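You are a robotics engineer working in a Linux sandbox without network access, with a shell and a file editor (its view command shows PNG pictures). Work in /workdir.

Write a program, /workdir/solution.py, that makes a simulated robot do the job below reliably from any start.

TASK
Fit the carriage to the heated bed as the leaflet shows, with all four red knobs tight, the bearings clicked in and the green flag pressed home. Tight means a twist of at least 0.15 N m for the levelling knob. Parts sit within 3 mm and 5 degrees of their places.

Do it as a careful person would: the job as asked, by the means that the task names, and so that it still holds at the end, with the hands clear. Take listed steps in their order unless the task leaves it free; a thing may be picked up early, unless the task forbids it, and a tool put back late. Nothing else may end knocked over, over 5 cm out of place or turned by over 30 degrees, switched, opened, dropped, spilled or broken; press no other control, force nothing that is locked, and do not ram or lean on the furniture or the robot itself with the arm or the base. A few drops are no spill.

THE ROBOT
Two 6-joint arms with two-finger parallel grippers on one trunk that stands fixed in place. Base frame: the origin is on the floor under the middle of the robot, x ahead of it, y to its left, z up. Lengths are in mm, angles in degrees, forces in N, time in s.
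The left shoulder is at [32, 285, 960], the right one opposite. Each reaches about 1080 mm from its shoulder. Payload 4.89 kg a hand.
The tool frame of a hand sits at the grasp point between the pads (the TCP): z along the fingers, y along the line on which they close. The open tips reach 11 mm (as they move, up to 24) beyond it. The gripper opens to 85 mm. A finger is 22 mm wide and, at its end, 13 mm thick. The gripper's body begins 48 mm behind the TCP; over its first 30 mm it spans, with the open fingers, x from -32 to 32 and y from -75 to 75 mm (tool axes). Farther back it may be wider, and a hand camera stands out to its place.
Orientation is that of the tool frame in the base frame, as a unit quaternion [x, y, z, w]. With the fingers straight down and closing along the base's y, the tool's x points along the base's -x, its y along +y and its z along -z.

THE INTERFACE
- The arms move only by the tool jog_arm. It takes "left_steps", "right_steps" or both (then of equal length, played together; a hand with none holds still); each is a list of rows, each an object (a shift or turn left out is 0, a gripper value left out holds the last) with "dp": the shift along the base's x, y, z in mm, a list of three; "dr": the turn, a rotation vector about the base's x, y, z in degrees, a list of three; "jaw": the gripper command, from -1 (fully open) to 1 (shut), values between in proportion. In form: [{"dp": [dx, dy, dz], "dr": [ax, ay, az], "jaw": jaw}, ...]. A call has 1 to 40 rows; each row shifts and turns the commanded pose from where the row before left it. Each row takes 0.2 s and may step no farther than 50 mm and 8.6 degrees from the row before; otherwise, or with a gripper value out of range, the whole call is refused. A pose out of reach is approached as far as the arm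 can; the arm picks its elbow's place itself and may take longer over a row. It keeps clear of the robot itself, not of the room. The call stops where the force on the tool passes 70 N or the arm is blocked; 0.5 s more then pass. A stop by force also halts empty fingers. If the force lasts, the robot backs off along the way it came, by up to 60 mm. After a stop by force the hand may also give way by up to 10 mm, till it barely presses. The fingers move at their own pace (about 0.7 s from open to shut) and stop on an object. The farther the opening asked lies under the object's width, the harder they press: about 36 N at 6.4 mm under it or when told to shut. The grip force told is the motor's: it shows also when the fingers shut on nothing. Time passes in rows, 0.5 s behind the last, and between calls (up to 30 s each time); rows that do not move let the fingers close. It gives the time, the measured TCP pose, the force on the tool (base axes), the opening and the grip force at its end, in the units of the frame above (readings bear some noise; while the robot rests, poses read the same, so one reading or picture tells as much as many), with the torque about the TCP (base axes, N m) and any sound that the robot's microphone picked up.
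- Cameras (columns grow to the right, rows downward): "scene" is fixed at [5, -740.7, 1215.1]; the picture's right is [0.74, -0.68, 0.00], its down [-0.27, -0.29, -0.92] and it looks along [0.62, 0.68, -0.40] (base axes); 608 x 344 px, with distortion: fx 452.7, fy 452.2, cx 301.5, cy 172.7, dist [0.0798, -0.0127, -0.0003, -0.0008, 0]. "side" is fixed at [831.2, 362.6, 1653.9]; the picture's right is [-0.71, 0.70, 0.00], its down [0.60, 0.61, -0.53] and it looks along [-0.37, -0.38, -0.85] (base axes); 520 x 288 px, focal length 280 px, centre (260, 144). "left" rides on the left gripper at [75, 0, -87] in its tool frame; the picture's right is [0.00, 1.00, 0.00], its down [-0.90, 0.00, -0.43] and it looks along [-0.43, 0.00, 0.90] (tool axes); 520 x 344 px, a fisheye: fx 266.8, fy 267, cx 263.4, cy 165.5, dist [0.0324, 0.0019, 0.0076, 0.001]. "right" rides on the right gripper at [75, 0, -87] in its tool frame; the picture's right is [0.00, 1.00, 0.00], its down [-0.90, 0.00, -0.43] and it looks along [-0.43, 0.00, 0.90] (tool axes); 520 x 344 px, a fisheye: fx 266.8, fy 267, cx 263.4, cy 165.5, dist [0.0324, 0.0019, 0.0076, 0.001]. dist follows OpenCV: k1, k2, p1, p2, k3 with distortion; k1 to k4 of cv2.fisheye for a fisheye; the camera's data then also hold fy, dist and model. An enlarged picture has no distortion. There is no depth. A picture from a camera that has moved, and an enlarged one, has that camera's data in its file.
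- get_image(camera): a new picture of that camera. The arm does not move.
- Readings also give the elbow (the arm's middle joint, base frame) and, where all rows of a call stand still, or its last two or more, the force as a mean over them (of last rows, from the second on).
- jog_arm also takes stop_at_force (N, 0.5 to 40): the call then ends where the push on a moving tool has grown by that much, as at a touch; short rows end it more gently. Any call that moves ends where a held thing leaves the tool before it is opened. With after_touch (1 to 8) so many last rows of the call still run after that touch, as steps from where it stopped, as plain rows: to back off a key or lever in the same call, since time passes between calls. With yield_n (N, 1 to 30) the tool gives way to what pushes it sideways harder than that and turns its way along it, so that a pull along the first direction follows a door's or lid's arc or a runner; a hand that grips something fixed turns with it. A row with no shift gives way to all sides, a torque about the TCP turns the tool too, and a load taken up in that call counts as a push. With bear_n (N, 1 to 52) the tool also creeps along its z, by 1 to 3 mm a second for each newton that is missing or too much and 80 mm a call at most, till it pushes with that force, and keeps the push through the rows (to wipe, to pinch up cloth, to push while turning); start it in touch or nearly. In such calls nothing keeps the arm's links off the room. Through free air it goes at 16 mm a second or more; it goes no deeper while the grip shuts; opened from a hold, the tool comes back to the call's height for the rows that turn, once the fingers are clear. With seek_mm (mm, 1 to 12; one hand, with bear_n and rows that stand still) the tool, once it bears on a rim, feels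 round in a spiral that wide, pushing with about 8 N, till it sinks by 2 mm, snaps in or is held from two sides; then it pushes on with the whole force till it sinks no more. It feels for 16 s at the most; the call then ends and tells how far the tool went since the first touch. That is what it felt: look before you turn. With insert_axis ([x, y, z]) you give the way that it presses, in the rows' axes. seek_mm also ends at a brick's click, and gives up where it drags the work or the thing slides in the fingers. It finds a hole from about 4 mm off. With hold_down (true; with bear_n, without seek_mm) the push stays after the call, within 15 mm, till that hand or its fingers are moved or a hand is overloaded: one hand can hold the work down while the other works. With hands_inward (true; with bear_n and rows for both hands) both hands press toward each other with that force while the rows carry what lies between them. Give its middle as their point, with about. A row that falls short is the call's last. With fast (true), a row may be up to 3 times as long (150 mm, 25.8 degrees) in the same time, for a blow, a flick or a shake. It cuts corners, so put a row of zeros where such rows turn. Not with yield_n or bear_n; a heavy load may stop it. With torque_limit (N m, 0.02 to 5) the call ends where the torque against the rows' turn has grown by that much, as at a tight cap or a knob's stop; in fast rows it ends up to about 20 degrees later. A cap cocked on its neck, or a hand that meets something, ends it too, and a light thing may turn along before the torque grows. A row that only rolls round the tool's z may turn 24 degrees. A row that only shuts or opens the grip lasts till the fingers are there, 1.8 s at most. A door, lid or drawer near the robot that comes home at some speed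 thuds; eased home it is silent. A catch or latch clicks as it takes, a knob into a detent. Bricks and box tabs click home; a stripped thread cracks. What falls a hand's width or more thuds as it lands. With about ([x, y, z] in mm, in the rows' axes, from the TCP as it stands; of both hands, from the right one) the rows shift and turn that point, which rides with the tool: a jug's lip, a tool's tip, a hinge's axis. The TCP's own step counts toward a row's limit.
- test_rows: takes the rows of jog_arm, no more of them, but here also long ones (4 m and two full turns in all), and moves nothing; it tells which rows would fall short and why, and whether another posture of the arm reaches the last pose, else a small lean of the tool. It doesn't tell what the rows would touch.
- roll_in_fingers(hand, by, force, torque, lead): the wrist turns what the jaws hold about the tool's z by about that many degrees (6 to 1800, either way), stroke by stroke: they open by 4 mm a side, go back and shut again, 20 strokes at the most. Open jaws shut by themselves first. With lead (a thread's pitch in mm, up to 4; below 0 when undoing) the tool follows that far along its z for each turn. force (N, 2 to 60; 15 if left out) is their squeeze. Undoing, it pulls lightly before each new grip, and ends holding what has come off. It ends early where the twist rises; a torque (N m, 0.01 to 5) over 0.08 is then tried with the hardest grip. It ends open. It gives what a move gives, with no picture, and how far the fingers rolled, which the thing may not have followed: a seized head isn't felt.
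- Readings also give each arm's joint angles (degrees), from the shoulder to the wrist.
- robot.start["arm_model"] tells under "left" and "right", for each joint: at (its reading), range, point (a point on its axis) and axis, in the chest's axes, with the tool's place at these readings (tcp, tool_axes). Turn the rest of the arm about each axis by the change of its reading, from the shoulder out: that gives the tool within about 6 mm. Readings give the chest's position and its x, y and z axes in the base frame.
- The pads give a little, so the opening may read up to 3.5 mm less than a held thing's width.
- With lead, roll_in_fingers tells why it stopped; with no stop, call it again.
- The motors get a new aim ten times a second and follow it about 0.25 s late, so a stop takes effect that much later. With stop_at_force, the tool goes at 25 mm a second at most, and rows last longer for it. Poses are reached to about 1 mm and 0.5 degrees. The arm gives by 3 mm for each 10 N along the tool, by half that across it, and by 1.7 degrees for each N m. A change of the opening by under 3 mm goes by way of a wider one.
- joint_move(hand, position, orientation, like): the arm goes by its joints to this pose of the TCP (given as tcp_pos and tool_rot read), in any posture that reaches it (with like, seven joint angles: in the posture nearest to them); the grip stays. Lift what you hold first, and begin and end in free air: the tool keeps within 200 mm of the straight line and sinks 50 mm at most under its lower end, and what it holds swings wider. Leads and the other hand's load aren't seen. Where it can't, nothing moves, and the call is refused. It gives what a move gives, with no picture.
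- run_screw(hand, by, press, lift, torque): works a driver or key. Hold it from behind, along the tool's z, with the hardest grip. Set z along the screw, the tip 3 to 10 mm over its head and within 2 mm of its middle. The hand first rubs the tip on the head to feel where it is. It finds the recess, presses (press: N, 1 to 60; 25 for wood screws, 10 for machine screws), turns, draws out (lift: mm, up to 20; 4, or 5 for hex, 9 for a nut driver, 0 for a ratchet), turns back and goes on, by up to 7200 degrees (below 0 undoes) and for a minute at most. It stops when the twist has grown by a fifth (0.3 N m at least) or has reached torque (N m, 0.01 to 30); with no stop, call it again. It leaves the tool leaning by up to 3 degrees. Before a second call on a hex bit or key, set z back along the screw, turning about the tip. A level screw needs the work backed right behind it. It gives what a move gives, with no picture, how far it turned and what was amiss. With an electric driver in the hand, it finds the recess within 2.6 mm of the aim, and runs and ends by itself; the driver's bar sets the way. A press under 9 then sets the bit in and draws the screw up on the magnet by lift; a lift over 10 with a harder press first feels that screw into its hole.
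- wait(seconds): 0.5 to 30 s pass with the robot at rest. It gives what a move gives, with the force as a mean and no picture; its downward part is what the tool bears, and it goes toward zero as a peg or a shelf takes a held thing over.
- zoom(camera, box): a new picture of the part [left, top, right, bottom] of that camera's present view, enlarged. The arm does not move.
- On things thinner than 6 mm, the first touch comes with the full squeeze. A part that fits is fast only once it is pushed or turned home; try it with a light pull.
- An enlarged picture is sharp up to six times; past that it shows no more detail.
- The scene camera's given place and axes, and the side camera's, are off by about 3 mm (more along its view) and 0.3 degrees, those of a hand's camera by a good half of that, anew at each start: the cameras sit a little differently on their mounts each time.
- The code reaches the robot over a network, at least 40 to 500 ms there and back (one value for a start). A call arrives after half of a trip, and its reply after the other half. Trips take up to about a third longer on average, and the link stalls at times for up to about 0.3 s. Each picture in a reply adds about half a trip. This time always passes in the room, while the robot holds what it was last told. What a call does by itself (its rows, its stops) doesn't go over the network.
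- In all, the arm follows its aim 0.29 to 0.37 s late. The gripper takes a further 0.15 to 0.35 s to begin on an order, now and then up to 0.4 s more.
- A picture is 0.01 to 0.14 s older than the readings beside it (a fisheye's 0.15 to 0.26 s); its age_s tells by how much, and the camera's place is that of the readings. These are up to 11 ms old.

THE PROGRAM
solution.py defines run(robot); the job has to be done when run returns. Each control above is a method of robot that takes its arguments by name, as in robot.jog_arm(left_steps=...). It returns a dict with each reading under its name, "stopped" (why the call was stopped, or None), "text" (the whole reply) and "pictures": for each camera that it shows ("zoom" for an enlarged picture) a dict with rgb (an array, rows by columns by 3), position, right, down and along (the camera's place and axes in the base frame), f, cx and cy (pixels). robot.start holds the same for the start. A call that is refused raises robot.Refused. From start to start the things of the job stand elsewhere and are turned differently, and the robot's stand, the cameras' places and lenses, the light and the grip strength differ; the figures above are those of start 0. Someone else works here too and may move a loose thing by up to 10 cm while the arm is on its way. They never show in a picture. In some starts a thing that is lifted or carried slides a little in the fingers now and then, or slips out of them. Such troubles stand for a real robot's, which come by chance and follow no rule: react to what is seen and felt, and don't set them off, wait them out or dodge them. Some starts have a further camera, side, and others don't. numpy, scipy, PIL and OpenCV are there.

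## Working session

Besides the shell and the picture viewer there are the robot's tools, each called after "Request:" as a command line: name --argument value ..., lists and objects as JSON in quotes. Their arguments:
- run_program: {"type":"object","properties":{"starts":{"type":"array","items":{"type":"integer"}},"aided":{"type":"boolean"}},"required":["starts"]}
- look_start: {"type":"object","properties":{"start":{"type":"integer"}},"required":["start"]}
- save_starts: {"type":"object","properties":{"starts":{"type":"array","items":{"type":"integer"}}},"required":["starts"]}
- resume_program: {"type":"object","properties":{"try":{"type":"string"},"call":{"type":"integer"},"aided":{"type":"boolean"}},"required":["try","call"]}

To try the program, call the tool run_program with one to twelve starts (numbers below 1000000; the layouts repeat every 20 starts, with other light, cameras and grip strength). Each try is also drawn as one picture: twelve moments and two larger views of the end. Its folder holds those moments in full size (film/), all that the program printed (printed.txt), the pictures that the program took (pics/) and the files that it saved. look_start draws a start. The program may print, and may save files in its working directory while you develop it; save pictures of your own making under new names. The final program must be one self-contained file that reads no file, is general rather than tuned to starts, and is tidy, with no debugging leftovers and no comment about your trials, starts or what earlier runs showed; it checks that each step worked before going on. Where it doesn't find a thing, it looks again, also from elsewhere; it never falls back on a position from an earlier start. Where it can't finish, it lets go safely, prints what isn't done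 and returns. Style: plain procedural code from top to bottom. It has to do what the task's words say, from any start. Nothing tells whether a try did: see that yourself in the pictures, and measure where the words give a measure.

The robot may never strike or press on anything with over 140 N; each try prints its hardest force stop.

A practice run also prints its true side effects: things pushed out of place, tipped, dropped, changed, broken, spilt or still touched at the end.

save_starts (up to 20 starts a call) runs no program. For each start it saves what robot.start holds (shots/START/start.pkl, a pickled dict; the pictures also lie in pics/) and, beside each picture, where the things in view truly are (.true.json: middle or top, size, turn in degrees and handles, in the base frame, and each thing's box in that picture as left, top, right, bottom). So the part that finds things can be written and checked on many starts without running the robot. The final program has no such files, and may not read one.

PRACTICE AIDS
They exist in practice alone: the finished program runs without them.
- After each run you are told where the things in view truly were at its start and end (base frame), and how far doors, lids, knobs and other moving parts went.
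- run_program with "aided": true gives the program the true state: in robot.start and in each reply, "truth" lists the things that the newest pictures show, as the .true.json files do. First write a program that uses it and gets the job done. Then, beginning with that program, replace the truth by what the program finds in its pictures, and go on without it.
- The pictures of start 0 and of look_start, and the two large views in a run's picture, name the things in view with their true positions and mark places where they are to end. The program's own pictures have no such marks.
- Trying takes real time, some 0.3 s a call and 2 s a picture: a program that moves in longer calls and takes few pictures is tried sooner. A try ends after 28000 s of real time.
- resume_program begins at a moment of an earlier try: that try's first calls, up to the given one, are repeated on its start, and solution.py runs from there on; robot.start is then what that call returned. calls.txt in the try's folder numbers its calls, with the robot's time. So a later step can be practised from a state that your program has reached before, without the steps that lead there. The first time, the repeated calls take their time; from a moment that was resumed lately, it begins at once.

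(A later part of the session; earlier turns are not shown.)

Request:
run_program --starts '[138,139,140,141,142,148]' --aided true

```text
start 138: the program ran to its end; ended at 2894 s after 1368 calls; force stops 0; side effects: none; picture: runs/029_start138/film.png
truly, at the start (base frame, mm): strain relief middle [499.0, -149.0, 748.0], turned -80.0 degrees; short spacer middle [575.0, -124.0, 747.0], turned 113.0 degrees; long spacer middle [564.0, -8.0, 749.0], turned -44.0 degrees; long spacer middle [565.0, 45.0, 749.0], turned 25.0 degrees; long spacer middle [527.0, 44.0, 749.0], turned -40.0 degrees; bed carriage middle [366.0, 291.0, 751.0], turned -167.0 degrees; linear bearing middle [516.0, 225.0, 747.0], turned -92.0 degrees; linear bearing middle [718.0, 238.0, 748.0], turned -116.0 degrees; linear bearing middle [545.0, 165.0, 747.0], turned -128.0 degrees; levelling knob middle [389.0, -176.0, 745.0], turned -30.0 degrees; levelling knob middle [388.0, -246.0, 745.0], turned -119.0 degrees; levelling knob middle [278.0, -227.0, 745.0], turned -139.0 degrees; levelling knob middle [626.0, -287.0, 745.0], turned -8.0 degrees; end stop flag middle [321.0, -163.0, 758.0], turned -170.0 degrees; bearing rest middle [629.0, 120.0, 749.0], turned -92.0 degrees; bed leaflet middle [779.0, -6.0, 873.0], turned -89.0 degrees
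truly, at the end (base frame, mm): strain relief middle [474.0, 89.0, 754.0], turned -91.0 degrees; short spacer middle [473.0, 98.0, 757.0], turned 16.0 degrees; long spacer middle [317.0, -58.0, 755.0], turned 8.0 degrees; long spacer middle [316.0, 98.0, 755.0], turned -58.0 degrees; long spacer middle [472.0, -59.0, 755.0], turned -13.0 degrees; bed carriage middle [395.0, 20.0, 775.0], turned -90.0 degrees; linear bearing middle [429.0, 52.0, 777.0], turned -90.0 degrees; linear bearing middle [361.0, 21.0, 777.0], turned -90.0 degrees; linear bearing middle [429.0, -12.0, 777.0], turned 90.0 degrees; levelling knob middle [473.0, 98.0, 773.0], turned -67.0 degrees; levelling knob middle [317.0, -58.0, 773.0], turned -121.0 degrees; levelling knob middle [278.0, -227.0, 745.0], turned -139.0 degrees; levelling knob middle [626.0, -287.0, 745.0], turned -8.0 degrees; end stop flag middle [321.0, -163.0, 758.0], turned -170.0 degrees; heated bed middle [395.0, 20.0, 761.0], turned -90.0 degrees; bearing rest middle [629.0, 120.0, 749.0], turned -92.0 degrees
]
   press 20 gap -0.7 xy [1.0,0.1] [] []
   press 6 gap -1.0 xy [-0.2,0.5] [] []
   press 6 gap -1.0 xy [-0.1,0.4] [] []
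== bearing 2
2318 grip 15.2 []
   pull 0.0:0.2 0.0:-2.8 0.0:-6.1 1.9:-0.7!pop
   more 0 wait 0 []
   push 0.6:-0.4 0.6:-0.3 -0.1:0.0 -0.2:2.4 -0.3:5.1 -0.3:7.4 -0.3:10.4
   let go []
   feel 4.6:0.1 3.7:-0.1 2.6:0.1 1.7:-0.2 0.5:-0.1 -0.3:0.3 -0.7:0.6!snap -0.8:2.6 -0.8:5.3 -0.8:8.4
      up []
   press 20 gap -0.7 xy [-0.3,0.7] [] []
   press 12 gap -0.7 xy [0.4,0.3] [] []
   press 20 gap -0.7 xy [0.0,0.0] [] []
   press 6 gap -0.7 xy [-0.4,-0.1] [] []
   press 6 gap -0.8 xy [-0.1,0.0] [] []
   press 12 gap -1.0 xy [-0.1,0.3] [] []
== bearing 0
2482 grip 14.9 []
   pull 0.0:0.0 0.0:-2.8 0.0:-6.2 3.1:-0.5!pop
   more 0 wait 0 []
   push 1.7:-0.5 0.6:-0.6 -0.2:-0.2 -0.2:2.7 -0.2:5.0 -0.3:7.4 -0.3:9.9
   pull2 -0.3:7.8 -0.2:5.2 -0.2:2.9 -0.2:0.4 0.5:-0.7 1.5:-0.8 2.2:-0.2 3.2:-0.1 4.2:-0.3 4.9:-0.3
   push2 -0.1 ['snap']
   let go []
   feel 5.0:-0.1 4.0:-0.2 3.1:0.0 2.0:0.3 0.9:-0.1 0.1:0.2 -1.1:-0.1 -1.2:2.3 -1.2:5.3 -1.2:7.3
      up []
   press 6 gap -1.2 xy [1.5,-1.1] [] []
   press 12 gap -0.9 xy [-0.1,0.3] [] []
   press 12 gap -1.0 xy [0.4,-0.3] [] []
   press 12 gap -1.0 xy [0.2,-0.3] [] []
   press 12 gap -0.8 xy [-0.1,-0.3] [] []
   press 12 gap -1.1 xy [0.8,-0.1] [] []
== bearing 1
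2630 grip 15.0 []
   pull 0.0:-0.1 0.0:-2.2 0.0:-3.3 1.8:-0.4!pop
   more 10 wait 15 []
   push 1.4:-0.2 -0.2:-1.4!snap -0.2:-0.2 -0.2:4.9 -0.2:7.1 -0.2:9.7
   let go []
   feel 5.8:0.0 5.0:0.0 3.8:-0.1 3.1:-0.1 1.9:-0.5 0.7:-0.1 -0.3:-0.2 -1.0:0.3 -1.0:2.4 -1.0:4.8 -1.0:7.6
      up []
   press 12 gap -1.0 xy [-0.1,0.6] [] []
   press 6 gap -1.0 xy [0.1,0.6] [] []
   press 12 gap -1.2 xy [1.0,0.2] [] []
   press 12 gap -1.0 xy [0.5,-0.2] [] []
   press 12 gap -0.8 xy [0.6,0.1] [] []
   press 12 gap -1.1 xy [0.1,0.3] [] []
== bearing 2
2786 grip 14.8 []
   pull 2.3:-0.3!pop
   more 0 wait 0 []
   push -0.2:-0.2 -0.2:2.4 -0.3:5.5 -0.3:7.0 -0.3:7.2 -0.3:9.7
   pull2 -0.3:9.7 -0.3:7.6 -0.3:4.8 -0.2:2.5 -0.2:0.3 0.6:-0.1 1.7:-0.4 2.6:-0.3 3.3:-0.4 4.4:-0.2
   push2 -0.3 []
   let go []
   feel 6.3:-0.1 6.3:-0.3 4.4:0.4 3.4:0.2 2.4:0.1 1.2:-0.0 0.4:-0.2 -0.5:-0.1 -0.8:1.4!snap -0.8:4.9 -0.8:6.9 -0.8:10.8
      up []
   press 6 gap -0.7 xy [0.0,0.3] [] []
   press 20 gap -0.9 xy [-0.7,1.2] [] []
   press 6 gap -0.9 xy [0.0,0.5] [] []
   press 6 gap -0.9 xy [0.5,0.4] [] []
   press 20 gap -0.8 xy [-0.3,-0.4] [] []
   press 12 gap -0.7 xy [-0.4,-0.2] [] []

start 139: the program ran to its end; ended at 2563 s after 1278 calls; force stops 0; side effects: none; picture: runs/029_start139/film.png
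truly, at the start (base frame, mm): strain relief middle [588.0, -325.0, 748.0], turned -74.0 degrees; short spacer middle [374.0, -265.0, 747.0], turned 179.0 degrees; long spacer middle [413.0, -214.0, 749.0], turned -32.0 degrees; long spacer middle [618.0, -155.0, 749.0], turned -24.0 degrees; long spacer middle [611.0, -249.0, 749.0], turned 54.0 degrees; bed carriage middle [380.0, 157.0, 751.0], turned -1.0 degrees; linear bearing middle [579.0, -164.0, 753.0], turned -76.0 degrees; linear bearing middle [559.0, -38.0, 755.0], turned -89.0 degrees; linear bearing middle [555.0, 119.0, 747.0], turned -165.0 degrees; levelling knob middle [359.0, -366.0, 745.0], turned -57.0 degrees; levelling knob middle [288.0, -347.0, 745.0], turned 141.0 degrees; levelling knob middle [506.0, -301.0, 745.0], turned 48.0 degrees; levelling knob middle [307.0, -261.0, 745.0], turned 82.0 degrees; end stop flag middle [268.0, -19.0, 758.0], turned -155.0 degrees; bed leaflet middle [747.0, -40.0, 873.0], turned -91.0 degrees; bearing rest middle [560.0, -66.0, 749.0], turned -89.0 degrees
truly, at the end (base frame, mm): strain relief middle [474.0, -10.0, 754.0], turned -91.0 degrees; short spacer middle [473.0, -2.0, 757.0], turned -77.0 degrees; long spacer middle [472.0, -157.0, 755.0], turned -70.0 degrees; long spacer middle [316.0, -157.0, 755.0], turned 28.0 degrees; long spacer middle [316.0, -1.0, 755.0], turned 91.0 degrees; bed carriage middle [394.0, -79.0, 775.0], turned -90.0 degrees; linear bearing middle [429.0, -47.0, 777.0], turned -90.0 degrees; linear bearing middle [428.0, -111.0, 777.0], turned -90.0 degrees; linear bearing middle [360.0, -79.0, 777.0], turned 90.0 degrees; levelling knob middle [359.0, -366.0, 745.0], turned -57.0 degrees; levelling knob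 middle [288.0, -347.0, 745.0], turned 141.0 degrees; levelling knob middle [317.0, -157.0, 773.0], turned -94.0 degrees; levelling knob middle [473.0, -1.0, 773.0], turned 129.0 degrees; end stop flag middle [268.0, -19.0, 758.0], turned -155.0 degrees; heated bed middle [395.0, -79.0, 761.0], turned -90.0 degrees; bearing rest middle [560.0, -66.0, 749.0], turned -89.0 degrees
[] []
   press 20 gap -0.4 xy [0.8,1.3] [] []
   press 12 gap -0.5 xy [-0.4,0.4] [] []
   press 6 gap -0.4 xy [0.2,-0.7] [] []
   press 6 gap -0.5 xy [0.1,0.3] [] []
   press 20 gap -0.6 xy [0.5,-0.4] [] []
== bearing 2
2012 grip 14.9 []
   pull 0.0:0.2 0.0:-2.3 0.0:-2.4 1.7:-0.5!pop
   more 0 wait 0 []
   push 1.7:-0.2 0.9:-0.5 -0.3:-0.1 -0.4:2.6 -0.5:5.5 -0.5:7.9 -0.5:10.7
   let go []
   feel 6.4:0.1 4.4:-0.2 3.5:0.3 2.8:-0.1 1.5:0.2 0.8:0.1 0.0:0.1 -0.3:1.7!snap -0.4:5.9 -0.4:8.5
      up []
   press 6 gap -0.3 xy [0.2,0.2] [] []
   press 6 gap -0.3 xy [-0.2,-0.3] [] []
   press 12 gap -0.4 xy [-0.1,1.0] [] []
   press 6 gap -0.3 xy [0.0,1.0] [] []
   press 12 gap -0.4 xy [-0.2,0.5] [] []
   press 12 gap -0.2 xy [0.4,-0.6] [] []
== bearing 0
2138 grip 14.7 []
   pull 0.0:0.2 0.0:-0.1 2.2:-0.8!pop
   more 10 wait 15 []
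   push 0.3:-0.1 -0.5:0.1!snap -0.5:-0.3 -0.5:4.3 -0.5:4.8 -0.5:10.7
   pull2 -0.5:8.1 -0.5:5.5 -0.5:2.7 -0.5:-0.1 -0.5:-2.1 -0.5:-5.6 2.7:-0.1!pop
   push2 -0.2 []
   let go []
   feel 5.3:0.1 4.4:-0.0 2.8:-0.1 1.7:-0.0 1.7:-0.0 -0.2:-0.1 -0.4:2.0!snap -0.4:5.1 -0.4:8.1
      up []
   press 6 gap -0.2 xy [0.2,1.0] [] []
   press 20 gap -0.2 xy [0.6,-0.0] [] []
   press 20 gap -0.3 xy [-0.5,-0.8] [] []
   press 12 gap -0.3 xy [0.3,-0.1] [] []
   press 12 gap -0.3 xy [0.4,0.7] [] []
   press 6 gap -0.6 xy [0.7,-0.2] [] []
== bearing 1
2292 grip 14.7 []
   pull 1.9:-0.2!pop
   more 0 wait 15 []
   push -0.2:-0.0 -0.2:2.1 -0.2:2.4 -0.3:7.4 -0.4:10.4
   let go []
   feel 5.2:-0.2 4.0:0.1 2.8:0.1 1.9:0.1 0.8:0.2 0.1:-0.1 -0.6:0.6 -0.4:3.2!snap -0.4:5.3 -0.4:7.8
      up []
   press 20 gap -0.4 xy [-0.5,0.8] [] []
   press 6 gap -0.4 xy [-0.0,-0.3] [] []
   press 12 gap -0.6 xy [-0.3,0.0] [] []
   press 20 gap -0.7 xy [-0.0,-0.9] [] []
   press 12 gap -0.5 xy [0.4,0.2] [] []
   press 12 gap -0.4 xy [-0.4,0.4] [] []
== bearing 2
2427 grip 15.0 []
   pull 0.0:-0.7 0.0:-3.3 1.5:-0.5!pop
   more 0 wait 15 []
   push 1.1:-0.3 -0.1:-0.3 -0.3:2.1 -0.4:5.7 -0.4:8.7 -0.5:10.9
   pull2 -0.4:8.8 -0.4:5.8 -0.4:3.4 -0.3:0.1 1.0:-0.5 2.0:-0.4 3.4:-0.2 4.4:-0.4 5.5:-0.5 5.4:-0.3
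   push2 0.3 ['snap']
   let go []
   feel 5.0:-0.1 3.8:0.1 2.8:-0.0 1.9:-0.2 0.7:0.2 -0.3:0.3 -0.3:0.2 -0.5:5.1 -0.5:5.2 -0.5:8.0
      up []
   press 6 gap -0.5 xy [-0.5,-0.2] [] []
   press 20 gap -0.3 xy [0.9,-0.5] [] []
   press 12 gap -0.3 xy [0.4,0.5] [] []
   press 12 gap -0.4 xy [0.3,0.4] [] []
   press 12 gap -0.2 xy [0.1,-0.5] [] []
   press 12 gap -0.2 xy [-0.1,0.4] [] []

start 140: the program ran to its end; ended at 2503 s after 1236 calls; force stops 0; side effects: none; picture: runs/029_start140/film.png
truly, at the start (base frame, mm): strain relief middle [566.0, 245.0, 748.0], turned -90.0 degrees; short spacer middle [669.0, -127.0, 747.0], turned -117.0 degrees; long spacer middle [332.0, -199.0, 749.0], turned 62.0 degrees; long spacer middle [422.0, -113.0, 749.0], turned 120.0 degrees; long spacer middle [476.0, -297.0, 749.0], turned 11.0 degrees; bed carriage middle [435.0, 269.0, 751.0], turned 175.0 degrees; linear bearing middle [688.0, 281.0, 747.0], turned -78.0 degrees; linear bearing middle [613.0, -110.0, 747.0], turned 106.0 degrees; linear bearing middle [671.0, -15.0, 747.0], turned -84.0 degrees; levelling knob middle [383.0, -188.0, 745.0], turned 18.0 degrees; levelling knob middle [402.0, -267.0, 745.0], turned 31.0 degrees; levelling knob middle [491.0, -191.0, 745.0], turned 167.0 degrees; levelling knob middle [598.0, -298.0, 745.0], turned -42.0 degrees; end stop flag middle [624.0, 83.0, 766.0], turned -165.0 degrees; bearing rest middle [620.0, 125.0, 749.0], turned -90.0 degrees; heated bed middle [445.0, 20.0, 761.0], turned -90.0 degrees
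truly, at the end (base frame, mm): strain relief middle [524.0, 89.0, 754.0], turned -89.0 degrees; short spacer middle [522.0, 98.0, 757.0], turned -24.0 degrees; long spacer middle [367.0, -58.0, 755.0], turned 126.0 degrees; long spacer middle [523.0, -58.0, 755.0], turned 130.0 degrees; long spacer middle [367.0, 98.0, 755.0], turned 108.0 degrees; bed carriage middle [445.0, 21.0, 775.0], turned -90.0 degrees; linear bearing middle [411.0, 20.0, 777.0], turned -90.0 degrees; linear bearing middle [479.0, -11.0, 777.0], turned 90.0 degrees; linear bearing middle [479.0, 53.0, 777.0], turned -90.0 degrees; levelling knob middle [367.0, -58.0, 773.0], turned 14.0 degrees; levelling knob middle [402.0, -267.0, 745.0], turned 31.0 degrees; levelling knob middle [523.0, 98.0, 773.0], turned 135.0 degrees; levelling knob middle [598.0, -298.0, 745.0], turned -42.0 degrees; end stop flag middle [624.0, 83.0, 766.0], turned -165.0 degrees; heated bed middle [445.0, 20.0, 761.0], turned -90.0 degrees; bearing rest middle [620.0, 125.0, 749.0], turned -90.0 degrees
   press 6 gap -0.7 xy [-0.2,-0.1] [] []
   press 6 gap -0.7 xy [-0.3,0.2] [] []
   press 12 gap -0.7 xy [-0.2,0.2] [] []
   press 12 gap -0.6 xy [0.1,-0.3] [] []
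   press 12 gap -0.8 xy [0.3,-0.0] [] []
== bearing 2
1945 grip 14.8 []
   pull 0.0:-0.8 1.4:-0.4!pop
   more 0 wait 0 []
   push 0.3:-0.2 -0.3:0.3 -0.4:2.7 -0.4:4.9 -0.4:7.4 -0.5:9.7
   let go []
   feel 4.4:0.2 3.2:0.1 3.2:0.3 2.2:0.3 1.3:0.0 -0.4:0.0 -0.7:1.9!snap -0.7:4.7 -0.7:7.7
      up []
   press 12 gap -0.6 xy [0.4,0.8] [] []
   press 20 gap -0.5 xy [0.3,-0.1] [] []
   press 12 gap -0.4 xy [0.4,0.4] [] []
   press 12 gap -0.6 xy [-0.3,-0.5] [] []
   press 6 gap -0.6 xy [0.7,0.3] [] []
   press 12 gap -0.5 xy [0.6,-0.8] [] []
== bearing 0
2072 grip 14.7 []
   pull 0.0:-0.6 1.9:-0.3!pop
   more 0 wait 15 []
   push 0.8:-0.2 -0.2:-0.0 -0.2:2.4 -0.3:4.8 -0.3:7.5 -0.3:9.6
   pull2 -0.3:7.7 -0.3:5.3 -0.3:2.5 -0.2:0.6 0.5:-0.9 1.5:-0.6 2.4:-0.5 3.3:-0.2 4.2:-0.1 5.8:0.0
   push2 -0.2 ['snap']
   let go []
   feel 5.9:-0.0 3.6:-0.1 3.6:0.1 2.3:0.3 1.0:0.2 -0.1:-0.1 -0.6:0.6 -0.6:2.8 -0.6:5.0 -0.6:7.3
      up []
   press 12 gap -0.7 xy [0.2,0.2] [] []
   press 12 gap -0.6 xy [-0.2,-0.9] [] []
   press 12 gap -0.7 xy [-0.2,-0.2] [] []
   press 12 gap -0.7 xy [0.0,-0.1] [] []
   press 12 gap -0.6 xy [0.0,0.2] [] []
   press 12 gap -0.7 xy [0.0,-0.9] [] []
== bearing 1
2231 grip 14.8 []
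   pull 0.0:0.0 0.0:-3.0 1.6:-0.4!pop
   more 10 wait 0 []
   push 0.9:-0.3 -0.3:-0.5!snap -0.3:2.0 -0.3:2.6 -0.3:4.9 -0.3:7.1 -0.3:10.0
   let go []
   feel 5.7:0.2 4.5:-0.0 3.6:0.3 2.6:0.4 1.6:-0.4 -0.1:-0.1 -0.1:0.1 -0.6:2.5 -0.6:4.7 -0.6:6.7 -0.6:9.4
      up []
   press 12 gap -0.7 xy [-0.1,0.2] [] []
   press 20 gap -0.6 xy [0.2,0.3] [] []
   press 20 gap -0.6 xy [0.1,0.4] [] []
   press 20 gap -0.7 xy [-0.3,0.4] [] []
   press 12 gap -0.7 xy [0.6,-0.0] [] []
   press 12 gap -0.8 xy [0.4,0.5] [] []
== bearing 2
2371 grip 14.6 []
   pull 0.0:0.3 0.8:-0.9!pop
   more 0 wait 15 []
   push -0.1:-0.4 -0.1:2.6 -0.2:4.7 -0.2:7.1 -0.2:7.3 -0.2:12.2
   pull2 -0.1:10.0 -0.1:7.6 -0.1:5.0 0.0:2.7 0.0:0.1 0.5:-0.7 1.8:-0.3 2.8:-0.1 4.5:-0.1 5.3:-0.2
   push2 0.6 ['snap']
   let go []
   feel 5.4:0.1 4.5:-0.3 3.7:0.2 2.5:0.1 1.6:0.0 0.6:0.1 -0.4:0.2 -0.7:2.2 -0.7:5.2 -0.7:7.3
      up []
   press 12 gap -0.4 xy [0.2,0.4] [] []
   press 20 gap -0.7 xy [0.2,0.3] [] []
   press 20 gap -0.7 xy [0.5,0.7] [] []
   press 12 gap -0.4 xy [0.7,-0.3] [] []
   press 6 gap -0.4 xy [0.5,0.1] [] []
   press 6 gap -0.6 xy [0.5,0.0] [] []

start 141: the program ran to its end; ended at 2425 s after 1267 calls; force stops 0; side effects: none; picture: runs/029_start141/film.png
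truly, at the start (base frame, mm): strain relief middle [559.0, -298.0, 748.0], turned -60.0 degrees; short spacer middle [334.0, -208.0, 747.0], turned 41.0 degrees; long spacer middle [723.0, -333.0, 749.0], turned 64.0 degrees; long spacer middle [363.0, -246.0, 749.0], turned 92.0 degrees; long spacer middle [681.0, 22.0, 749.0], turned -178.0 degrees; bed carriage middle [436.0, 226.0, 751.0], turned -89.0 degrees; linear bearing middle [763.0, 179.0, 747.0], turned 52.0 degrees; linear bearing middle [670.0, 242.0, 747.0], turned -83.0 degrees; linear bearing middle [566.0, 147.0, 747.0], turned -10.0 degrees; levelling knob middle [487.0, -231.0, 745.0], turned 77.0 degrees; levelling knob middle [630.0, -253.0, 745.0], turned 67.0 degrees; levelling knob middle [351.0, -308.0, 745.0], turned 2.0 degrees; levelling knob middle [391.0, -182.0, 745.0], turned 155.0 degrees; end stop flag middle [588.0, -131.0, 758.0], turned -166.0 degrees; bearing rest middle [620.0, 75.0, 749.0], turned -90.0 degrees; heated bed middle [445.0, -30.0, 761.0], turned -90.0 degrees
truly, at the end (base frame, mm): strain relief middle [523.0, 40.0, 754.0], turned -89.0 degrees; short spacer middle [522.0, 48.0, 757.0], turned 123.0 degrees; long spacer middle [366.0, 48.0, 755.0], turned 52.0 degrees; long spacer middle [522.0, -107.0, 755.0], turned 74.0 degrees; long spacer middle [366.0, -107.0, 755.0], turned 118.0 degrees; bed carriage middle [444.0, -30.0, 775.0], turned -90.0 degrees; linear bearing middle [410.0, -30.0, 777.0], turned 90.0 degrees; linear bearing middle [478.0, 2.0, 777.0], turned -90.0 degrees; linear bearing middle [478.0, -62.0, 777.0], turned -90.0 degrees; levelling knob middle [367.0, -108.0, 773.0], turned 108.0 degrees; levelling knob middle [630.0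, -253.0, 745.0], turned 67.0 degrees; levelling knob middle [351.0, -308.0, 745.0], turned 2.0 degrees; levelling knob middle [523.0, 48.0, 773.0], turned 129.0 degrees; end stop flag middle [588.0, -131.0, 758.0], turned -166.0 degrees; heated bed middle [445.0, -30.0, 761.0], turned -90.0 degrees; bearing rest middle [620.0, 75.0, 749.0], turned -90.0 degrees
,0.4] [] []
   press 6 gap -1.1 xy [0.7,-0.2] [] []
   press 6 gap -0.9 xy [0.3,0.0] [] []
   press 12 gap -1.0 xy [0.3,0.0] [] []
   press 6 gap -0.9 xy [-0.2,-0.2] [] []
   press 6 gap -1.0 xy [-0.3,-0.2] [] []
== bearing 2
1892 grip 14.9 []
   pull 2.1:-0.1!pop
   more 10 wait 15 []
   push 0.0:0.1!snap 0.0:2.6 0.0:5.2 0.0:8.0 0.0:9.7
   let go []
   feel 5.7:-0.2 4.6:0.3 3.7:0.1 2.9:-0.1 1.8:-0.2 0.5:0.1 -0.2:0.2 -0.7:1.2 -0.7:5.4 -0.9:8.0
      up []
   press 6 gap -0.9 xy [0.1,0.4] [] []
   press 20 gap -0.9 xy [0.1,0.5] [] []
   press 12 gap -0.9 xy [-0.5,0.3] [] []
   press 12 gap -1.0 xy [0.2,0.5] [] []
   press 6 gap -0.8 xy [-0.2,0.2] [] []
   press 6 gap -0.9 xy [-0.1,0.3] [] []
== bearing 0
2026 grip 14.7 []
   pull 0.1:-0.7 1.7:-0.1!pop
   more 0 wait 15 []
   push 0.7:0.2 -0.2:0.2 -0.2:2.1 -0.2:4.7 -0.3:7.6 -0.3:9.4
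   pull2 -0.3:7.1 -0.2:5.3 -0.2:2.7 -0.2:0.2 0.6:-0.5 1.6:-0.1 2.6:-0.6 3.3:-0.2 4.3:-0.4 5.3:0.2
   push2 -0.2 ['snap']
   let go []
   feel 5.9:-0.1 4.8:0.2 3.8:-0.1 2.7:0.4 1.7:-0.1 0.8:0.1 -0.2:-0.1 -1.0:1.0 -1.0:3.0 -1.0:5.5 -1.0:7.8
      up []
   press 6 gap -1.0 xy [0.7,0.1] [] []
   press 20 gap -0.8 xy [0.4,-0.1] [] []
   press 12 gap -0.8 xy [-0.5,0.4] [] []
   press 20 gap -0.9 xy [0.4,0.2] [] []
   press 6 gap -0.9 xy [0.3,0.1] [] []
   press 12 gap -1.1 xy [-0.1,-0.1] [] []
== bearing 1
2169 grip 15.0 []
   pull 0.0:0.7 0.0:-1.9 1.7:-0.6!pop
   more 0 wait 15 []
   push 0.5:-0.3 -0.6:-0.1 -0.6:2.3 -0.6:5.0 -0.7:7.5 -0.7:9.7
   let go []
   feel 5.8:0.2 4.5:-0.2 3.4:0.2 2.5:-0.1 1.4:0.1 0.7:-0.2 -0.2:0.0 -0.7:2.4!snap -0.7:4.9 -0.7:7.5
      up []
   press 20 gap -1.0 xy [-0.3,0.1] [] []
   press 12 gap -0.9 xy [0.2,0.4] [] []
   press 12 gap -1.0 xy [0.5,0.8] [] []
   press 20 gap -1.0 xy [0.0,0.4] [] []
   press 12 gap -1.0 xy [0.3,-0.3] [] []
   press 6 gap -1.1 xy [-0.3,0.9] [] []
== bearing 2
2306 grip 14.6 []
   pull 0.0:-0.7 0.1:-3.1 2.9:-0.2!pop
   more 0 wait 15 []
   push 0.7:-0.3 0.7:-0.5 -0.1:0.4 -0.2:2.4 -0.3:7.3 -0.3:10.6
   pull2 -0.3:8.2 -0.2:5.6 -0.2:2.9 -0.2:0.4 0.7:-0.7 1.6:0.0 3.5:-0.1 4.4:-0.2 5.1:-0.2 6.0:-0.2
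   push2 -0.3 ['snap']
   let go []
   feel 6.1:-0.1 5.0:0.2 4.3:0.3 3.2:-0.1 2.1:0.3 1.1:0.0 0.0:0.0 -0.8:0.2 -0.8:2.5 -0.8:5.5 -0.9:7.8
      up []
   press 12 gap -0.7 xy [-0.4,0.0] [] []
   press 12 gap -0.9 xy [-0.2,0.7] [] []
   press 20 gap -0.8 xy [0.1,0.5] [] []
   press 12 gap -0.9 xy [-0.4,-0.3] [] []
   press 6 gap -0.9 xy [0.1,0.2] [] []
   press 6 gap -0.8 xy [0.0,0.1] [] []

start 142: the program ran to its end; ended at 2293 s after 1255 calls; force stops 0; side effects: none; picture: runs/029_start142/film.png
truly, at the start (base frame, mm): strain relief middle [711.0, -160.0, 748.0], turned -174.0 degrees; short spacer middle [542.0, 3.0, 747.0], turned -31.0 degrees; long spacer middle [275.0, -231.0, 749.0], turned -117.0 degrees; long spacer middle [428.0, -77.0, 749.0], turned -115.0 degrees; long spacer middle [285.0, -137.0, 749.0], turned 2.0 degrees; bed carriage middle [394.0, 331.0, 751.0], turned 179.0 degrees; linear bearing middle [629.0, -92.0, 747.0], turned 143.0 degrees; linear bearing middle [600.0, 388.0, 747.0], turned -25.0 degrees; linear bearing middle [470.0, -131.0, 747.0], turned -104.0 degrees; levelling knob middle [551.0, -52.0, 745.0], turned -172.0 degrees; levelling knob middle [338.0, -111.0, 745.0], turned -115.0 degrees; levelling knob middle [559.0, -141.0, 745.0], turned -106.0 degrees; levelling knob middle [424.0, -234.0, 745.0], turned -36.0 degrees; end stop flag middle [626.0, 289.0, 758.0], turned -109.0 degrees; bed leaflet middle [755.0, 179.0, 873.0], turned -91.0 degrees; bearing rest middle [570.0, 175.0, 749.0], turned -90.0 degrees
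truly, at the end (base frame, mm): strain relief middle [474.0, 139.0, 754.0], turned -90.0 degrees; short spacer middle [473.0, 148.0, 757.0], turned -36.0 degrees; long spacer middle [317.0, 147.0, 755.0], turned -58.0 degrees; long spacer middle [473.0, -8.0, 755.0], turned -138.0 degrees; long spacer middle [317.0, -9.0, 755.0], turned 45.0 degrees; bed carriage middle [395.0, 69.0, 775.0], turned -90.0 degrees; linear bearing middle [429.0, 37.0, 777.0], turned 90.0 degrees; linear bearing middle [429.0, 101.0, 777.0], turned -90.0 degrees; linear bearing middle [361.0, 69.0, 777.0], turned -90.0 degrees; levelling knob middle [317.0, -8.0, 773.0], turned 93.0 degrees; levelling knob middle [473.0, 148.0, 773.0], turned -130.0 degrees; levelling knob middle [559.0, -141.0, 745.0], turned -106.0 degrees; levelling knob middle [424.0, -234.0, 745.0], turned -36.0 degrees; end stop flag middle [626.0, 289.0, 758.0], turned -109.0 degrees; heated bed middle [395.0, 70.0, 761.0], turned -90.0 degrees; bearing rest middle [570.0, 175.0, 749.0], turned -90.0 degrees
p -0.4 xy [-0.1,0.7] [] []
   press 12 gap -0.3 xy [-0.2,0.3] [] []
   press 20 gap -0.4 xy [0.7,-0.2] [] []
   press 6 gap -0.2 xy [0.2,-0.1] [] []
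== bearing 2
1821 grip 15.0 []
   pull 0.0:0.4 0.0:-2.2 0.0:-2.3 1.7:-0.5!pop
   more 10 wait 0 []
   push 2.0:2.5 -0.1:-0.3 -0.3:1.9 -0.3:2.8 -0.4:8.4 -0.5:10.6
   let go []
   feel 5.7:-0.1 5.0:-0.1 3.9:0.2 3.0:-0.0 1.8:0.3 0.9:0.1 -0.1:-0.2 -0.2:2.8!snap -0.2:5.4 -0.2:8.4
      up []
   press 20 gap -0.1 xy [-0.2,-0.5] [] []
   press 12 gap -0.2 xy [0.3,-0.7] [] []
   press 20 gap -0.2 xy [0.3,0.5] [] []
   press 12 gap -0.1 xy [0.1,-0.3] [] []
   press 12 gap -0.2 xy [-0.3,-0.2] [] []
   press 20 gap -0.3 xy [0.1,0.5] [] []
== bearing 0
1940 grip 15.1 []
   pull 0.0:-0.2 -0.0:-2.3 2.3:-0.3!pop
   more 10 wait 0 []
   push 0.9:-0.2 0.9:-0.3 0.3:1.6!snap 0.3:4.5 0.3:7.3 0.3:10.0
   pull2 0.3:7.7 0.3:5.2 0.3:2.6 0.3:-0.0 0.3:-2.8 0.3:-5.7 3.4:-0.5!pop
   push2 -0.1 []
   let go []
   feel 6.6:-0.1 5.7:-0.1 4.8:-0.4 3.6:0.1 2.8:-0.0 1.6:-0.4 0.8:-0.1 -0.4:0.1 -0.3:2.7!snap -0.3:5.1 -0.3:7.5
      up []
   press 20 gap -0.4 xy [-0.4,-0.2] [] []
   press 12 gap -0.3 xy [0.3,-0.6] [] []
   press 20 gap -0.1 xy [-0.2,-0.2] [] []
   press 20 gap -0.2 xy [-0.5,0.3] [] []
   press 12 gap -0.2 xy [-0.3,-0.2] [] []
   press 12 gap -0.2 xy [0.4,-0.6] [] []
== bearing 1
2064 grip 15.0 []
   pull 0.0:0.4 0.0:-3.1 0.0:-4.8 2.3:-1.1!pop
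   more 0 wait 0 []
   push 2.1:-0.2 1.0:-0.1 -0.2:-0.4 -0.3:2.7 -0.3:5.3 -0.3:8.2 -0.4:10.3
   let go []
   feel 4.9:-0.3 4.0:0.1 2.8:-0.1 1.7:0.0 1.0:0.1 -0.2:0.3 -0.2:2.9!snap -0.2:5.1 -0.2:8.1
      up []
   press 12 gap -0.3 xy [-0.2,-0.9] [] []
   press 12 gap -0.2 xy [0.3,-0.0] [] []
   press 6 gap -0.4 xy [-0.4,-0.6] [] []
   press 12 gap -0.4 xy [0.4,0.3] [] []
   press 6 gap -0.3 xy [0.1,-0.6] [] []
   press 20 gap -0.3 xy [0.0,-0.5] [] []
== bearing 2
2177 grip 14.9 []
   pull 0.0:-0.0 0.1:-3.3 0.1:-5.8 3.0:-0.6!pop
   more 0 wait 15 []
   push 1.9:-0.3 0.9:-0.5 -0.3:0.2 -0.3:2.3 -0.3:4.9 -0.4:8.1 -0.4:9.9
   pull2 -0.4:8.0 -0.3:5.5 -0.3:2.6 -0.3:0.4 0.7:-0.1 1.7:-0.3 2.7:0.1 3.4:0.1 4.5:-0.1 6.1:-0.4
   push2 -0.0 ['snap']
   let go []
   feel 5.7:-0.0 4.6:-0.1 3.6:-0.3 2.6:0.2 1.7:0.1 0.9:-0.0 0.0:0.3 -0.1:2.3 -0.1:5.4 -0.1:8.2
      up []
   press 12 gap -0.1 xy [-0.3,0.7] [] []
   press 12 gap -0.1 xy [0.5,0.1] [] []
   press 6 gap -0.3 xy [-0.3,0.7] [] []
   press 20 gap -0.2 xy [-0.4,-0.4] [] []
   press 6 gap -0.2 xy [0.3,0.4] [] []
   press 12 gap -0.2 xy [0.2,-0.1] [] []

start 148: the program ran to its end; ended at 2299 s after 1237 calls; force stops 0; side effects: none; picture: runs/029_start148/film.png
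truly, at the start (base frame, mm): strain relief middle [562.0, -161.0, 748.0], turned 76.0 degrees; short spacer middle [441.0, -109.0, 747.0], turned 22.0 degrees; long spacer middle [486.0, -162.0, 749.0], turned 3.0 degrees; long spacer middle [542.0, -93.0, 749.0], turned 42.0 degrees; long spacer middle [609.0, -70.0, 749.0], turned -143.0 degrees; bed carriage middle [740.0, 264.0, 751.0], turned 31.0 degrees; linear bearing middle [708.0, -6.0, 754.0], turned -44.0 degrees; linear bearing middle [944.0, 125.0, 747.0], turned -143.0 degrees; linear bearing middle [801.0, 123.0, 747.0], turned -136.0 degrees; levelling knob middle [400.0, -63.0, 745.0], turned -123.0 degrees; levelling knob middle [442.0, -223.0, 745.0], turned 75.0 degrees; levelling knob middle [470.0, -18.0, 745.0], turned 69.0 degrees; levelling knob middle [350.0, 4.0, 745.0], turned 144.0 degrees; end stop flag middle [525.0, -122.0, 758.0], turned 52.0 degrees; heated bed middle [576.0, 88.0, 761.0], turned -135.0 degrees; bearing rest middle [762.0, 15.0, 749.0], turned -136.0 degrees
truly, at the end (base frame, mm): strain relief middle [681.0, 81.0, 754.0], turned -135.0 degrees; short spacer middle [687.0, 88.0, 757.0], turned 5.0 degrees; long spacer middle [577.0, 198.0, 755.0], turned -105.0 degrees; long spacer middle [577.0, -22.0, 755.0], turned -78.0 degrees; long spacer middle [466.0, 88.0, 755.0], turned -41.0 degrees; bed carriage middle [578.0, 89.0, 775.0], turned -135.0 degrees; linear bearing middle [579.0, 42.0, 777.0], turned -135.0 degrees; linear bearing middle [554.0, 113.0, 777.0], turned -135.0 degrees; linear bearing middle [624.0, 87.0, 777.0], turned -135.0 degrees; levelling knob middle [466.0, 89.0, 773.0], turned 112.0 degrees; levelling knob middle [442.0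, -223.0, 745.0], turned 75.0 degrees; levelling knob middle [687.0, 88.0, 773.0], turned 35.0 degrees; levelling knob middle [350.0, 4.0, 745.0], turned 144.0 degrees; end stop flag middle [525.0, -122.0, 758.0], turned 52.0 degrees; heated bed middle [577.0, 88.0, 761.0], turned -135.0 degrees; bearing rest middle [762.0, 15.0, 749.0], turned -136.0 degrees
3,0.5] [] []
   press 12 gap 0.5 xy [-0.3,-0.4] [] []
   press 12 gap 0.4 xy [-0.2,-1.4] [] []
== bearing 2
1812 grip 14.8 []
   pull 0.0:-0.1 0.0:-2.4 0.0:-3.1 0.0:-5.7 2.8:-0.3!pop
   more 10 wait 0 []
   push 1.9:-0.3 0.4:-0.1 0.1:0.6!snap 0.1:2.6 0.1:4.5 0.0:6.6 0.0:11.0
   let go []
   feel 4.8:-0.0 3.8:0.1 2.9:0.2 2.1:-0.2 0.9:-0.1 0.8:2.3 0.7:4.9 0.7:4.7 0.7:7.0 0.7:10.5
      up []
   press 12 gap 0.8 xy [1.1,0.4] [] []
   press 20 gap 0.7 xy [1.3,0.5] [] []
   press 6 gap 0.9 xy [-0.7,0.2] [] []
   press 20 gap 0.7 xy [-0.2,-0.6] [] []
   press 12 gap 0.8 xy [-0.4,-0.1] [] []
   press 20 gap 1.0 xy [-0.4,-0.2] [] []
== bearing 0
1933 grip 15.1 ['pop']
   pull 0.0:0.1 0.9:-0.0 1.9:-0.3 2.4:-0.3 3.5:-0.1 4.3:-0.4 4.3:-0.1 5.1:-0.2 5.7:-0.4 6.7:-0.4
   more 0 wait 0 []
   push 5.7:-0.7 4.5:-0.3 3.3:-0.4 3.3:-0.2 1.6:0.4 0.4:-0.4 0.0:2.0!snap 0.0:4.8 0.0:6.9 0.0:9.7
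   pull2 0.0:6.9 0.0:5.2 0.0:2.8 0.0:0.1 0.0:-4.9 0.0:-4.8 4.0:-0.7!pop
   push2 -0.1 []
   let go []
   feel 5.2:0.1 4.3:0.1 3.3:-0.2 2.2:0.1 1.2:0.1 0.7:0.8!snap 0.7:4.2 0.7:7.6
      up []
   press 12 gap 0.9 xy [-0.1,0.3] [] []
   press 20 gap 0.6 xy [0.2,-0.1] [] []
   press 12 gap 0.8 xy [-0.1,-0.0] [] []
   press 20 gap 0.6 xy [0.6,-0.4] [] []
   press 20 gap 0.5 xy [0.4,0.2] [] []
   press 12 gap 0.8 xy [-0.4,0.4] [] []
== bearing 1
2055 grip 14.8 []
   pull 0.0:0.0 0.0:-2.2 0.0:-2.6 0.0:-5.6 3.0:-0.3!pop
   more 10 wait 15 []
   push 2.2:-0.5 1.1:-0.3 0.2:0.1 -0.2:1.6!snap -0.2:4.7 -0.2:7.0 -0.2:8.8 -0.2:10.9
   let go []
   feel 5.5:-0.1 3.5:-0.1 2.5:0.2 1.7:-0.1 1.6:0.1 0.5:1.7 0.5:2.6 0.5:6.1 0.5:8.3
      up []
   press 6 gap 0.7 xy [0.2,-0.6] [] []
   press 6 gap 0.7 xy [0.2,0.5] [] []
   press 20 gap 0.5 xy [-0.6,0.2] [] []
   press 12 gap 0.5 xy [0.3,-0.9] [] []
   press 20 gap 0.6 xy [0.2,0.3] [] []
   press 20 gap 0.6 xy [-1.0,0.2] [] []
== bearing 2
2199 grip 14.9 []
   pull 0.0:0.1 0.0:-2.8 0.0:-5.3 3.4:-0.1!pop
   more 0 wait 0 []
   push 2.5:0.6 0.4:0.3 -0.1:1.0 -0.1:2.6 -0.1:4.6 -0.3:6.8 -0.3:8.5 -0.3:10.9
   pull2 -0.3:8.8 -0.3:6.4 -0.2:4.6 -0.2:2.7 -0.2:0.2 0.8:-0.3 1.8:-0.2 2.6:-0.4 3.4:-0.6 4.4:-0.5
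   push2 0.5 []
   let go []
   feel 5.6:-0.1 4.6:0.2 3.6:0.1 2.6:0.2 0.7:-0.2 0.8:0.0 0.6:2.3!snap 0.6:5.1 0.6:8.8
      up []
   press 12 gap 1.0 xy [1.7,-0.2] [] []
   press 12 gap 0.9 xy [0.2,-0.1] [] []
   press 12 gap 0.8 xy [-0.5,-0.0] [] []
   press 6 gap 0.9 xy [-0.6,-0.0] [] []
   press 12 gap 0.7 xy [-0.5,-0.1] [] []
   press 20 gap 0.7 xy [0.2,-0.4] [] []
```

```bash
cd /workdir
echo "presses: $(cat runs/029*/printed.txt | grep -c '   press')  with sounds:"; grep -h -A4 "   press.*\['" runs/029*/printed.txt | cut -c1-140; echo; grep -h -B3 -A3 -E "(let go|up|grip [0-9.]+) \['" runs/029*/printed.txt | cut -c1-140; echo; grep -h "^sounds" runs/029*/printed.txt;  grep -h -E "JOG.*pop" runs/029*/log.txt | awk '$1<1300' | cut -c1-150 | head -20
```

```text
presses: 324  with sounds:

All parts are fitted.
sounds ['snap']
== bearing 0
1511 grip 15.2 ['pop']
   pull 0.7:0.1 0.7:0.1 1.8:-0.2 2.8:-0.2 3.8:-0.3 3.7:-0.1 4.5:-0.2 5.4:-0.1 6.3:-0.5 7.5:-0.1
   more 10 wait 15 []
   push 6.0:-0.4 5.0:-0.1 3.8:-0.1 2.7:0.0 1.8:0.5 1.0:-0.4 0.0:-0.2!snap 0.0:2.5 0.0:5.3 0.0:6.9 0.0:9.5
--
All parts are fitted.
sounds ['snap']
== bearing 0
1283 grip 14.9 ['pop']
   pull 0.4:-0.1 1.1:-0.6 2.1:-0.2 2.1:-0.3 3.2:-0.1 4.0:-0.3 5.0:-0.3 5.9:-0.3 5.9:-0.3 7.3:-0.3
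   more 0 wait 0 []
   push 6.2:-0.2 4.5:-0.1 3.4:-0.2 2.6:0.3 2.6:0.6 0.4:1.0 0.0:1.6!snap 0.1:2.7 0.1:5.6 0.1:8.1 0.0:13.4
--
All parts are fitted.
sounds ['snap']
== bearing 0
1227 grip 15.1 ['pop']
   pull 0.7:-0.3 1.8:-0.2 1.7:0.1 2.9:-0.2 3.7:-0.4 3.7:-0.3 4.6:-0.2 5.5:-0.1 6.2:-0.2 6.1:-0.2
   more 0 wait 15 []
   push 6.1:-0.1 5.1:-0.3 3.9:-0.2 2.9:-0.3 1.8:-0.6 -0.1:-1.0!snap -0.1:-0.4 -0.1:2.7 -0.1:2.6 -0.2:5.0 -0.2:10.1
--
   press 6 gap -0.9 xy [0.4,-0.0] [] []
   press 6 gap -0.8 xy [-0.0,-0.3] [] []
== bearing 1
1382 grip 14.8 ['pop']
   pull 0.9:0.0 1.6:-0.2 2.6:-0.1 2.5:-0.3 3.5:-0.2 4.4:-0.4 4.3:-0.5 5.3:-0.3 6.4:-0.4 7.1:-0.4
   more 10 wait 0 []
   push 6.6:-0.4 5.8:-0.1 4.7:-0.2 3.6:-0.2 2.4:-0.6 1.3:-0.4 0.0:-1.3!snap 0.0:-0.3 0.0:2.6 0.0:4.8 0.0:7.5 0.0:10.1
--
   press 12 gap -0.1 xy [0.1,-0.4] [] []
   press 12 gap -0.1 xy [0.3,0.1] [] []
== bearing 1
1291 grip 14.8 ['pop']
   pull 0.0:0.0 1.0:-0.2 1.9:0.1 2.8:-0.0 3.8:-0.1 3.7:-0.4 4.8:-0.2 5.6:-0.3 6.5:-0.4 6.5:0.0
   more 10 wait 0 []
   push 6.1:-0.6 4.7:-0.1 3.8:-0.2 2.5:-0.6 1.5:-0.0 0.4:-0.6 0.5:-0.4 -0.1:2.6 -0.3:5.0 -0.3:7.8 -0.3:7.9 -0.3:10.7
--
   press 6 gap -0.3 xy [1.0,-0.3] [] []
   press 12 gap -0.2 xy [0.8,-0.4] [] []
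== bearing 2
1432 grip 14.5 ['pop']
   pull 0.0:-0.1 1.0:0.0 1.8:-0.1 2.7:-0.4 3.8:-0.1 3.7:-0.3 4.6:-0.6 5.4:-0.6 6.4:-0.4 6.4:-0.3
   more 0 wait 0 []
   push 6.4:-0.3 5.2:-0.5 4.1:-0.2 3.0:-0.6 2.6:1.4 1.2:1.5 0.2:-0.1 0.1:2.4!snap 0.1:2.6 0.1:8.4 0.1:11.0
--
   press 12 gap 0.8 xy [-0.4,-0.1] [] []
   press 20 gap 1.0 xy [-0.4,-0.2] [] []
== bearing 0
1933 grip 15.1 ['pop']
   pull 0.0:0.1 0.9:-0.0 1.9:-0.3 2.4:-0.3 3.5:-0.1 4.3:-0.4 4.3:-0.1 5.1:-0.2 5.7:-0.4 6.7:-0.4
   more 0 wait 0 []
   push 5.7:-0.7 4.5:-0.3 3.3:-0.4 3.3:-0.2 1.6:0.4 0.4:-0.4 0.0:2.0!snap 0.0:4.8 0.0:6.9 0.0:9.7

sounds ['snap']
sounds ['snap']
sounds ['snap']
sounds ['snap']
sounds ['snap']
sounds ['snap']
1057     JOG left  ['heard: pop'] [428.2,-113.2,797.2] open 21.0 F [0.6, 0.0, 1.1]
1283     JOG right  ['heard: pop'] [427.8,-113.9,796.7] open 14.9 F [2.4, -0.1, -0.6]
1245     JOG right  ['heard: pop'] [479.3,-11.7,799.0] open 14.8 F [-0.6, 0.1, -0.5]
1227     JOG right  ['heard: pop'] [477.9,-62.6,797.3] open 15.1 F [1.1, 1.0, 0.4]
1281     JOG right  ['heard: pop'] [478.2,-62.5,800.2] open 15.1 F [-0.3, 0.1, -0.6]
1155     JOG left  ['heard: pop'] [429.0,37.8,799.1] open 14.7 F [0.5, 0.2, -0.2]
1291     JOG left  ['heard: pop'] [429.6,102.1,797.3] open 14.8 F [-0.1, 0.0, 0.8]
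998     JOG left  ['heard: pop'] [577.5,42.4,802.5] open 51.2 F [-0.2, -0.4, -1.3]
1172     JOG right  ['heard: pop'] [578.0,41.9,797.3] open 15.1 F [0.8, -0.8, -0.2]
```

```bash
cd /workdir; for f in runs/02[1-8]_start*/log.txt; do s=$(grep " JOG " $f | grep -o "heard: snap" | wc -l); p=$(grep " JOG " $f | grep -o "heard: pop" | wc -l); echo -n "$(echo $f | sed -E 's/runs.(...)_start([0-9]+).*/\1:\2/')=$s-$p "; done; echo; awk '$1>=965 && $1<=1075' runs/029_start148/log.txt | cut -c1-200; python3 - <<'E'
import re,glob
n=ok=0
for f in glob.glob('/workdir/runs/029*/printed.txt'):
    state=True
    for l in open(f):
        ev=re.findall('snap|pop',l) if not l.startswith('sounds') else []
        if l.startswith('   feel') and not state: n+=1; ok+=ev==['snap']
        if ev: 
            for e in ev:
                if (e=='snap')==state: print('inconsistent',f,l)
                state=e=='snap'
print(n,ok)
E
```

```text
021:100=0-0 021:101=4-0 021:102=4-0 021:103=4-0 021:104=4-0 021:107=4-0 022:100=0-0 023:100=0-0 024:125=4-0 024:126=4-0 024:128=4-0 024:129=4-0 024:130=4-0 024:131=4-0 024:132=4-0 024:133=4-0 024:134=0-0 024:135=5-1 024:136=4-0 024:137=4-0 027:134=0-0 028:138=5-1 028:139=5-2 028:140=5-1 028:141=4-0 028:142=4-0 028:143=4-0 028:144=4-0 028:145=4-0 028:146=4-0 028:147=4-0 028:148=5-2 028:154=4-0 
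967     pick_up #75 share 0.90 col 1.00
975   pick True open 45.4
980   inhand #76 steady 0.88  d [-0.2,-0.2,0.0][-0.0,-0.0,1.2]
980   base #77 0.81 [-0.7,-0.1,-0.0][0.0,0.0,-0.0]
992   push gap 3.0 xy [-0.3,0.2] F [-0.46, 0.02, -0.48] []
993     JOG left it sank and bears again, or is held from two sides; the commanded pose is now the measured one ['the left tool went since the first touch: [0.0, 0.1, -0.4]', 'heard: snap'] [577.6,42.
995   push gap 1.5 xy [-0.2,0.6] F [-1.57, 1.94, 7.52] ['heard: snap']
998     JOG left  ['heard: pop'] [577.5,42.4,802.5] open 51.2 F [-0.2, -0.4, -1.3]
1009     JOG left touch ['heard: snap'] [577.6,42.9,808.1] open 0.0 F [0.1, 0.5, 0.2]
1009   push gap 0.1 xy [-0.2,0.8] F [0.19, 0.15, -0.42] ['heard: snap', 'heard: pop', 'heard: snap']
1010   press_home True
1010 TRY bearing ok
1020   locate bearing #79 sc 0.29 True [801.5,123.4,746.6][-34.2,85.2,34.2] top 754.1 cpu 0
1020   plan left cost 7.4 w 15 open 21 lean 0 cpu 4
1028     pick_up #80 share 0.97 col 1.00
1031     pick_up #81 share 0.94 col 1.00
1039   pick True open 14.8
1042   inhand #82 steady 0.79  d [-0.1,-0.3,-0.0][0.0,0.1,-0.1]
1042   base #83 0.88 [-0.2,0.5,-0.0][-0.0,0.0,-0.0]
1049     JOG left touch ['heard: snap'] [624.1,87.3,795.3] open 14.8 F [-0.5, 1.3, 0.7]
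1049   push gap 0.2 xy [0.2,0.1] F [0.01, -0.19, -0.27] ['heard: snap']
1065   push gap -0.2 xy [-0.3,0.4] F [-0.08, 0.18, 0.17] ['heard: snap']
1066   press_home True
1066 TRY bearing ok
31 31
```

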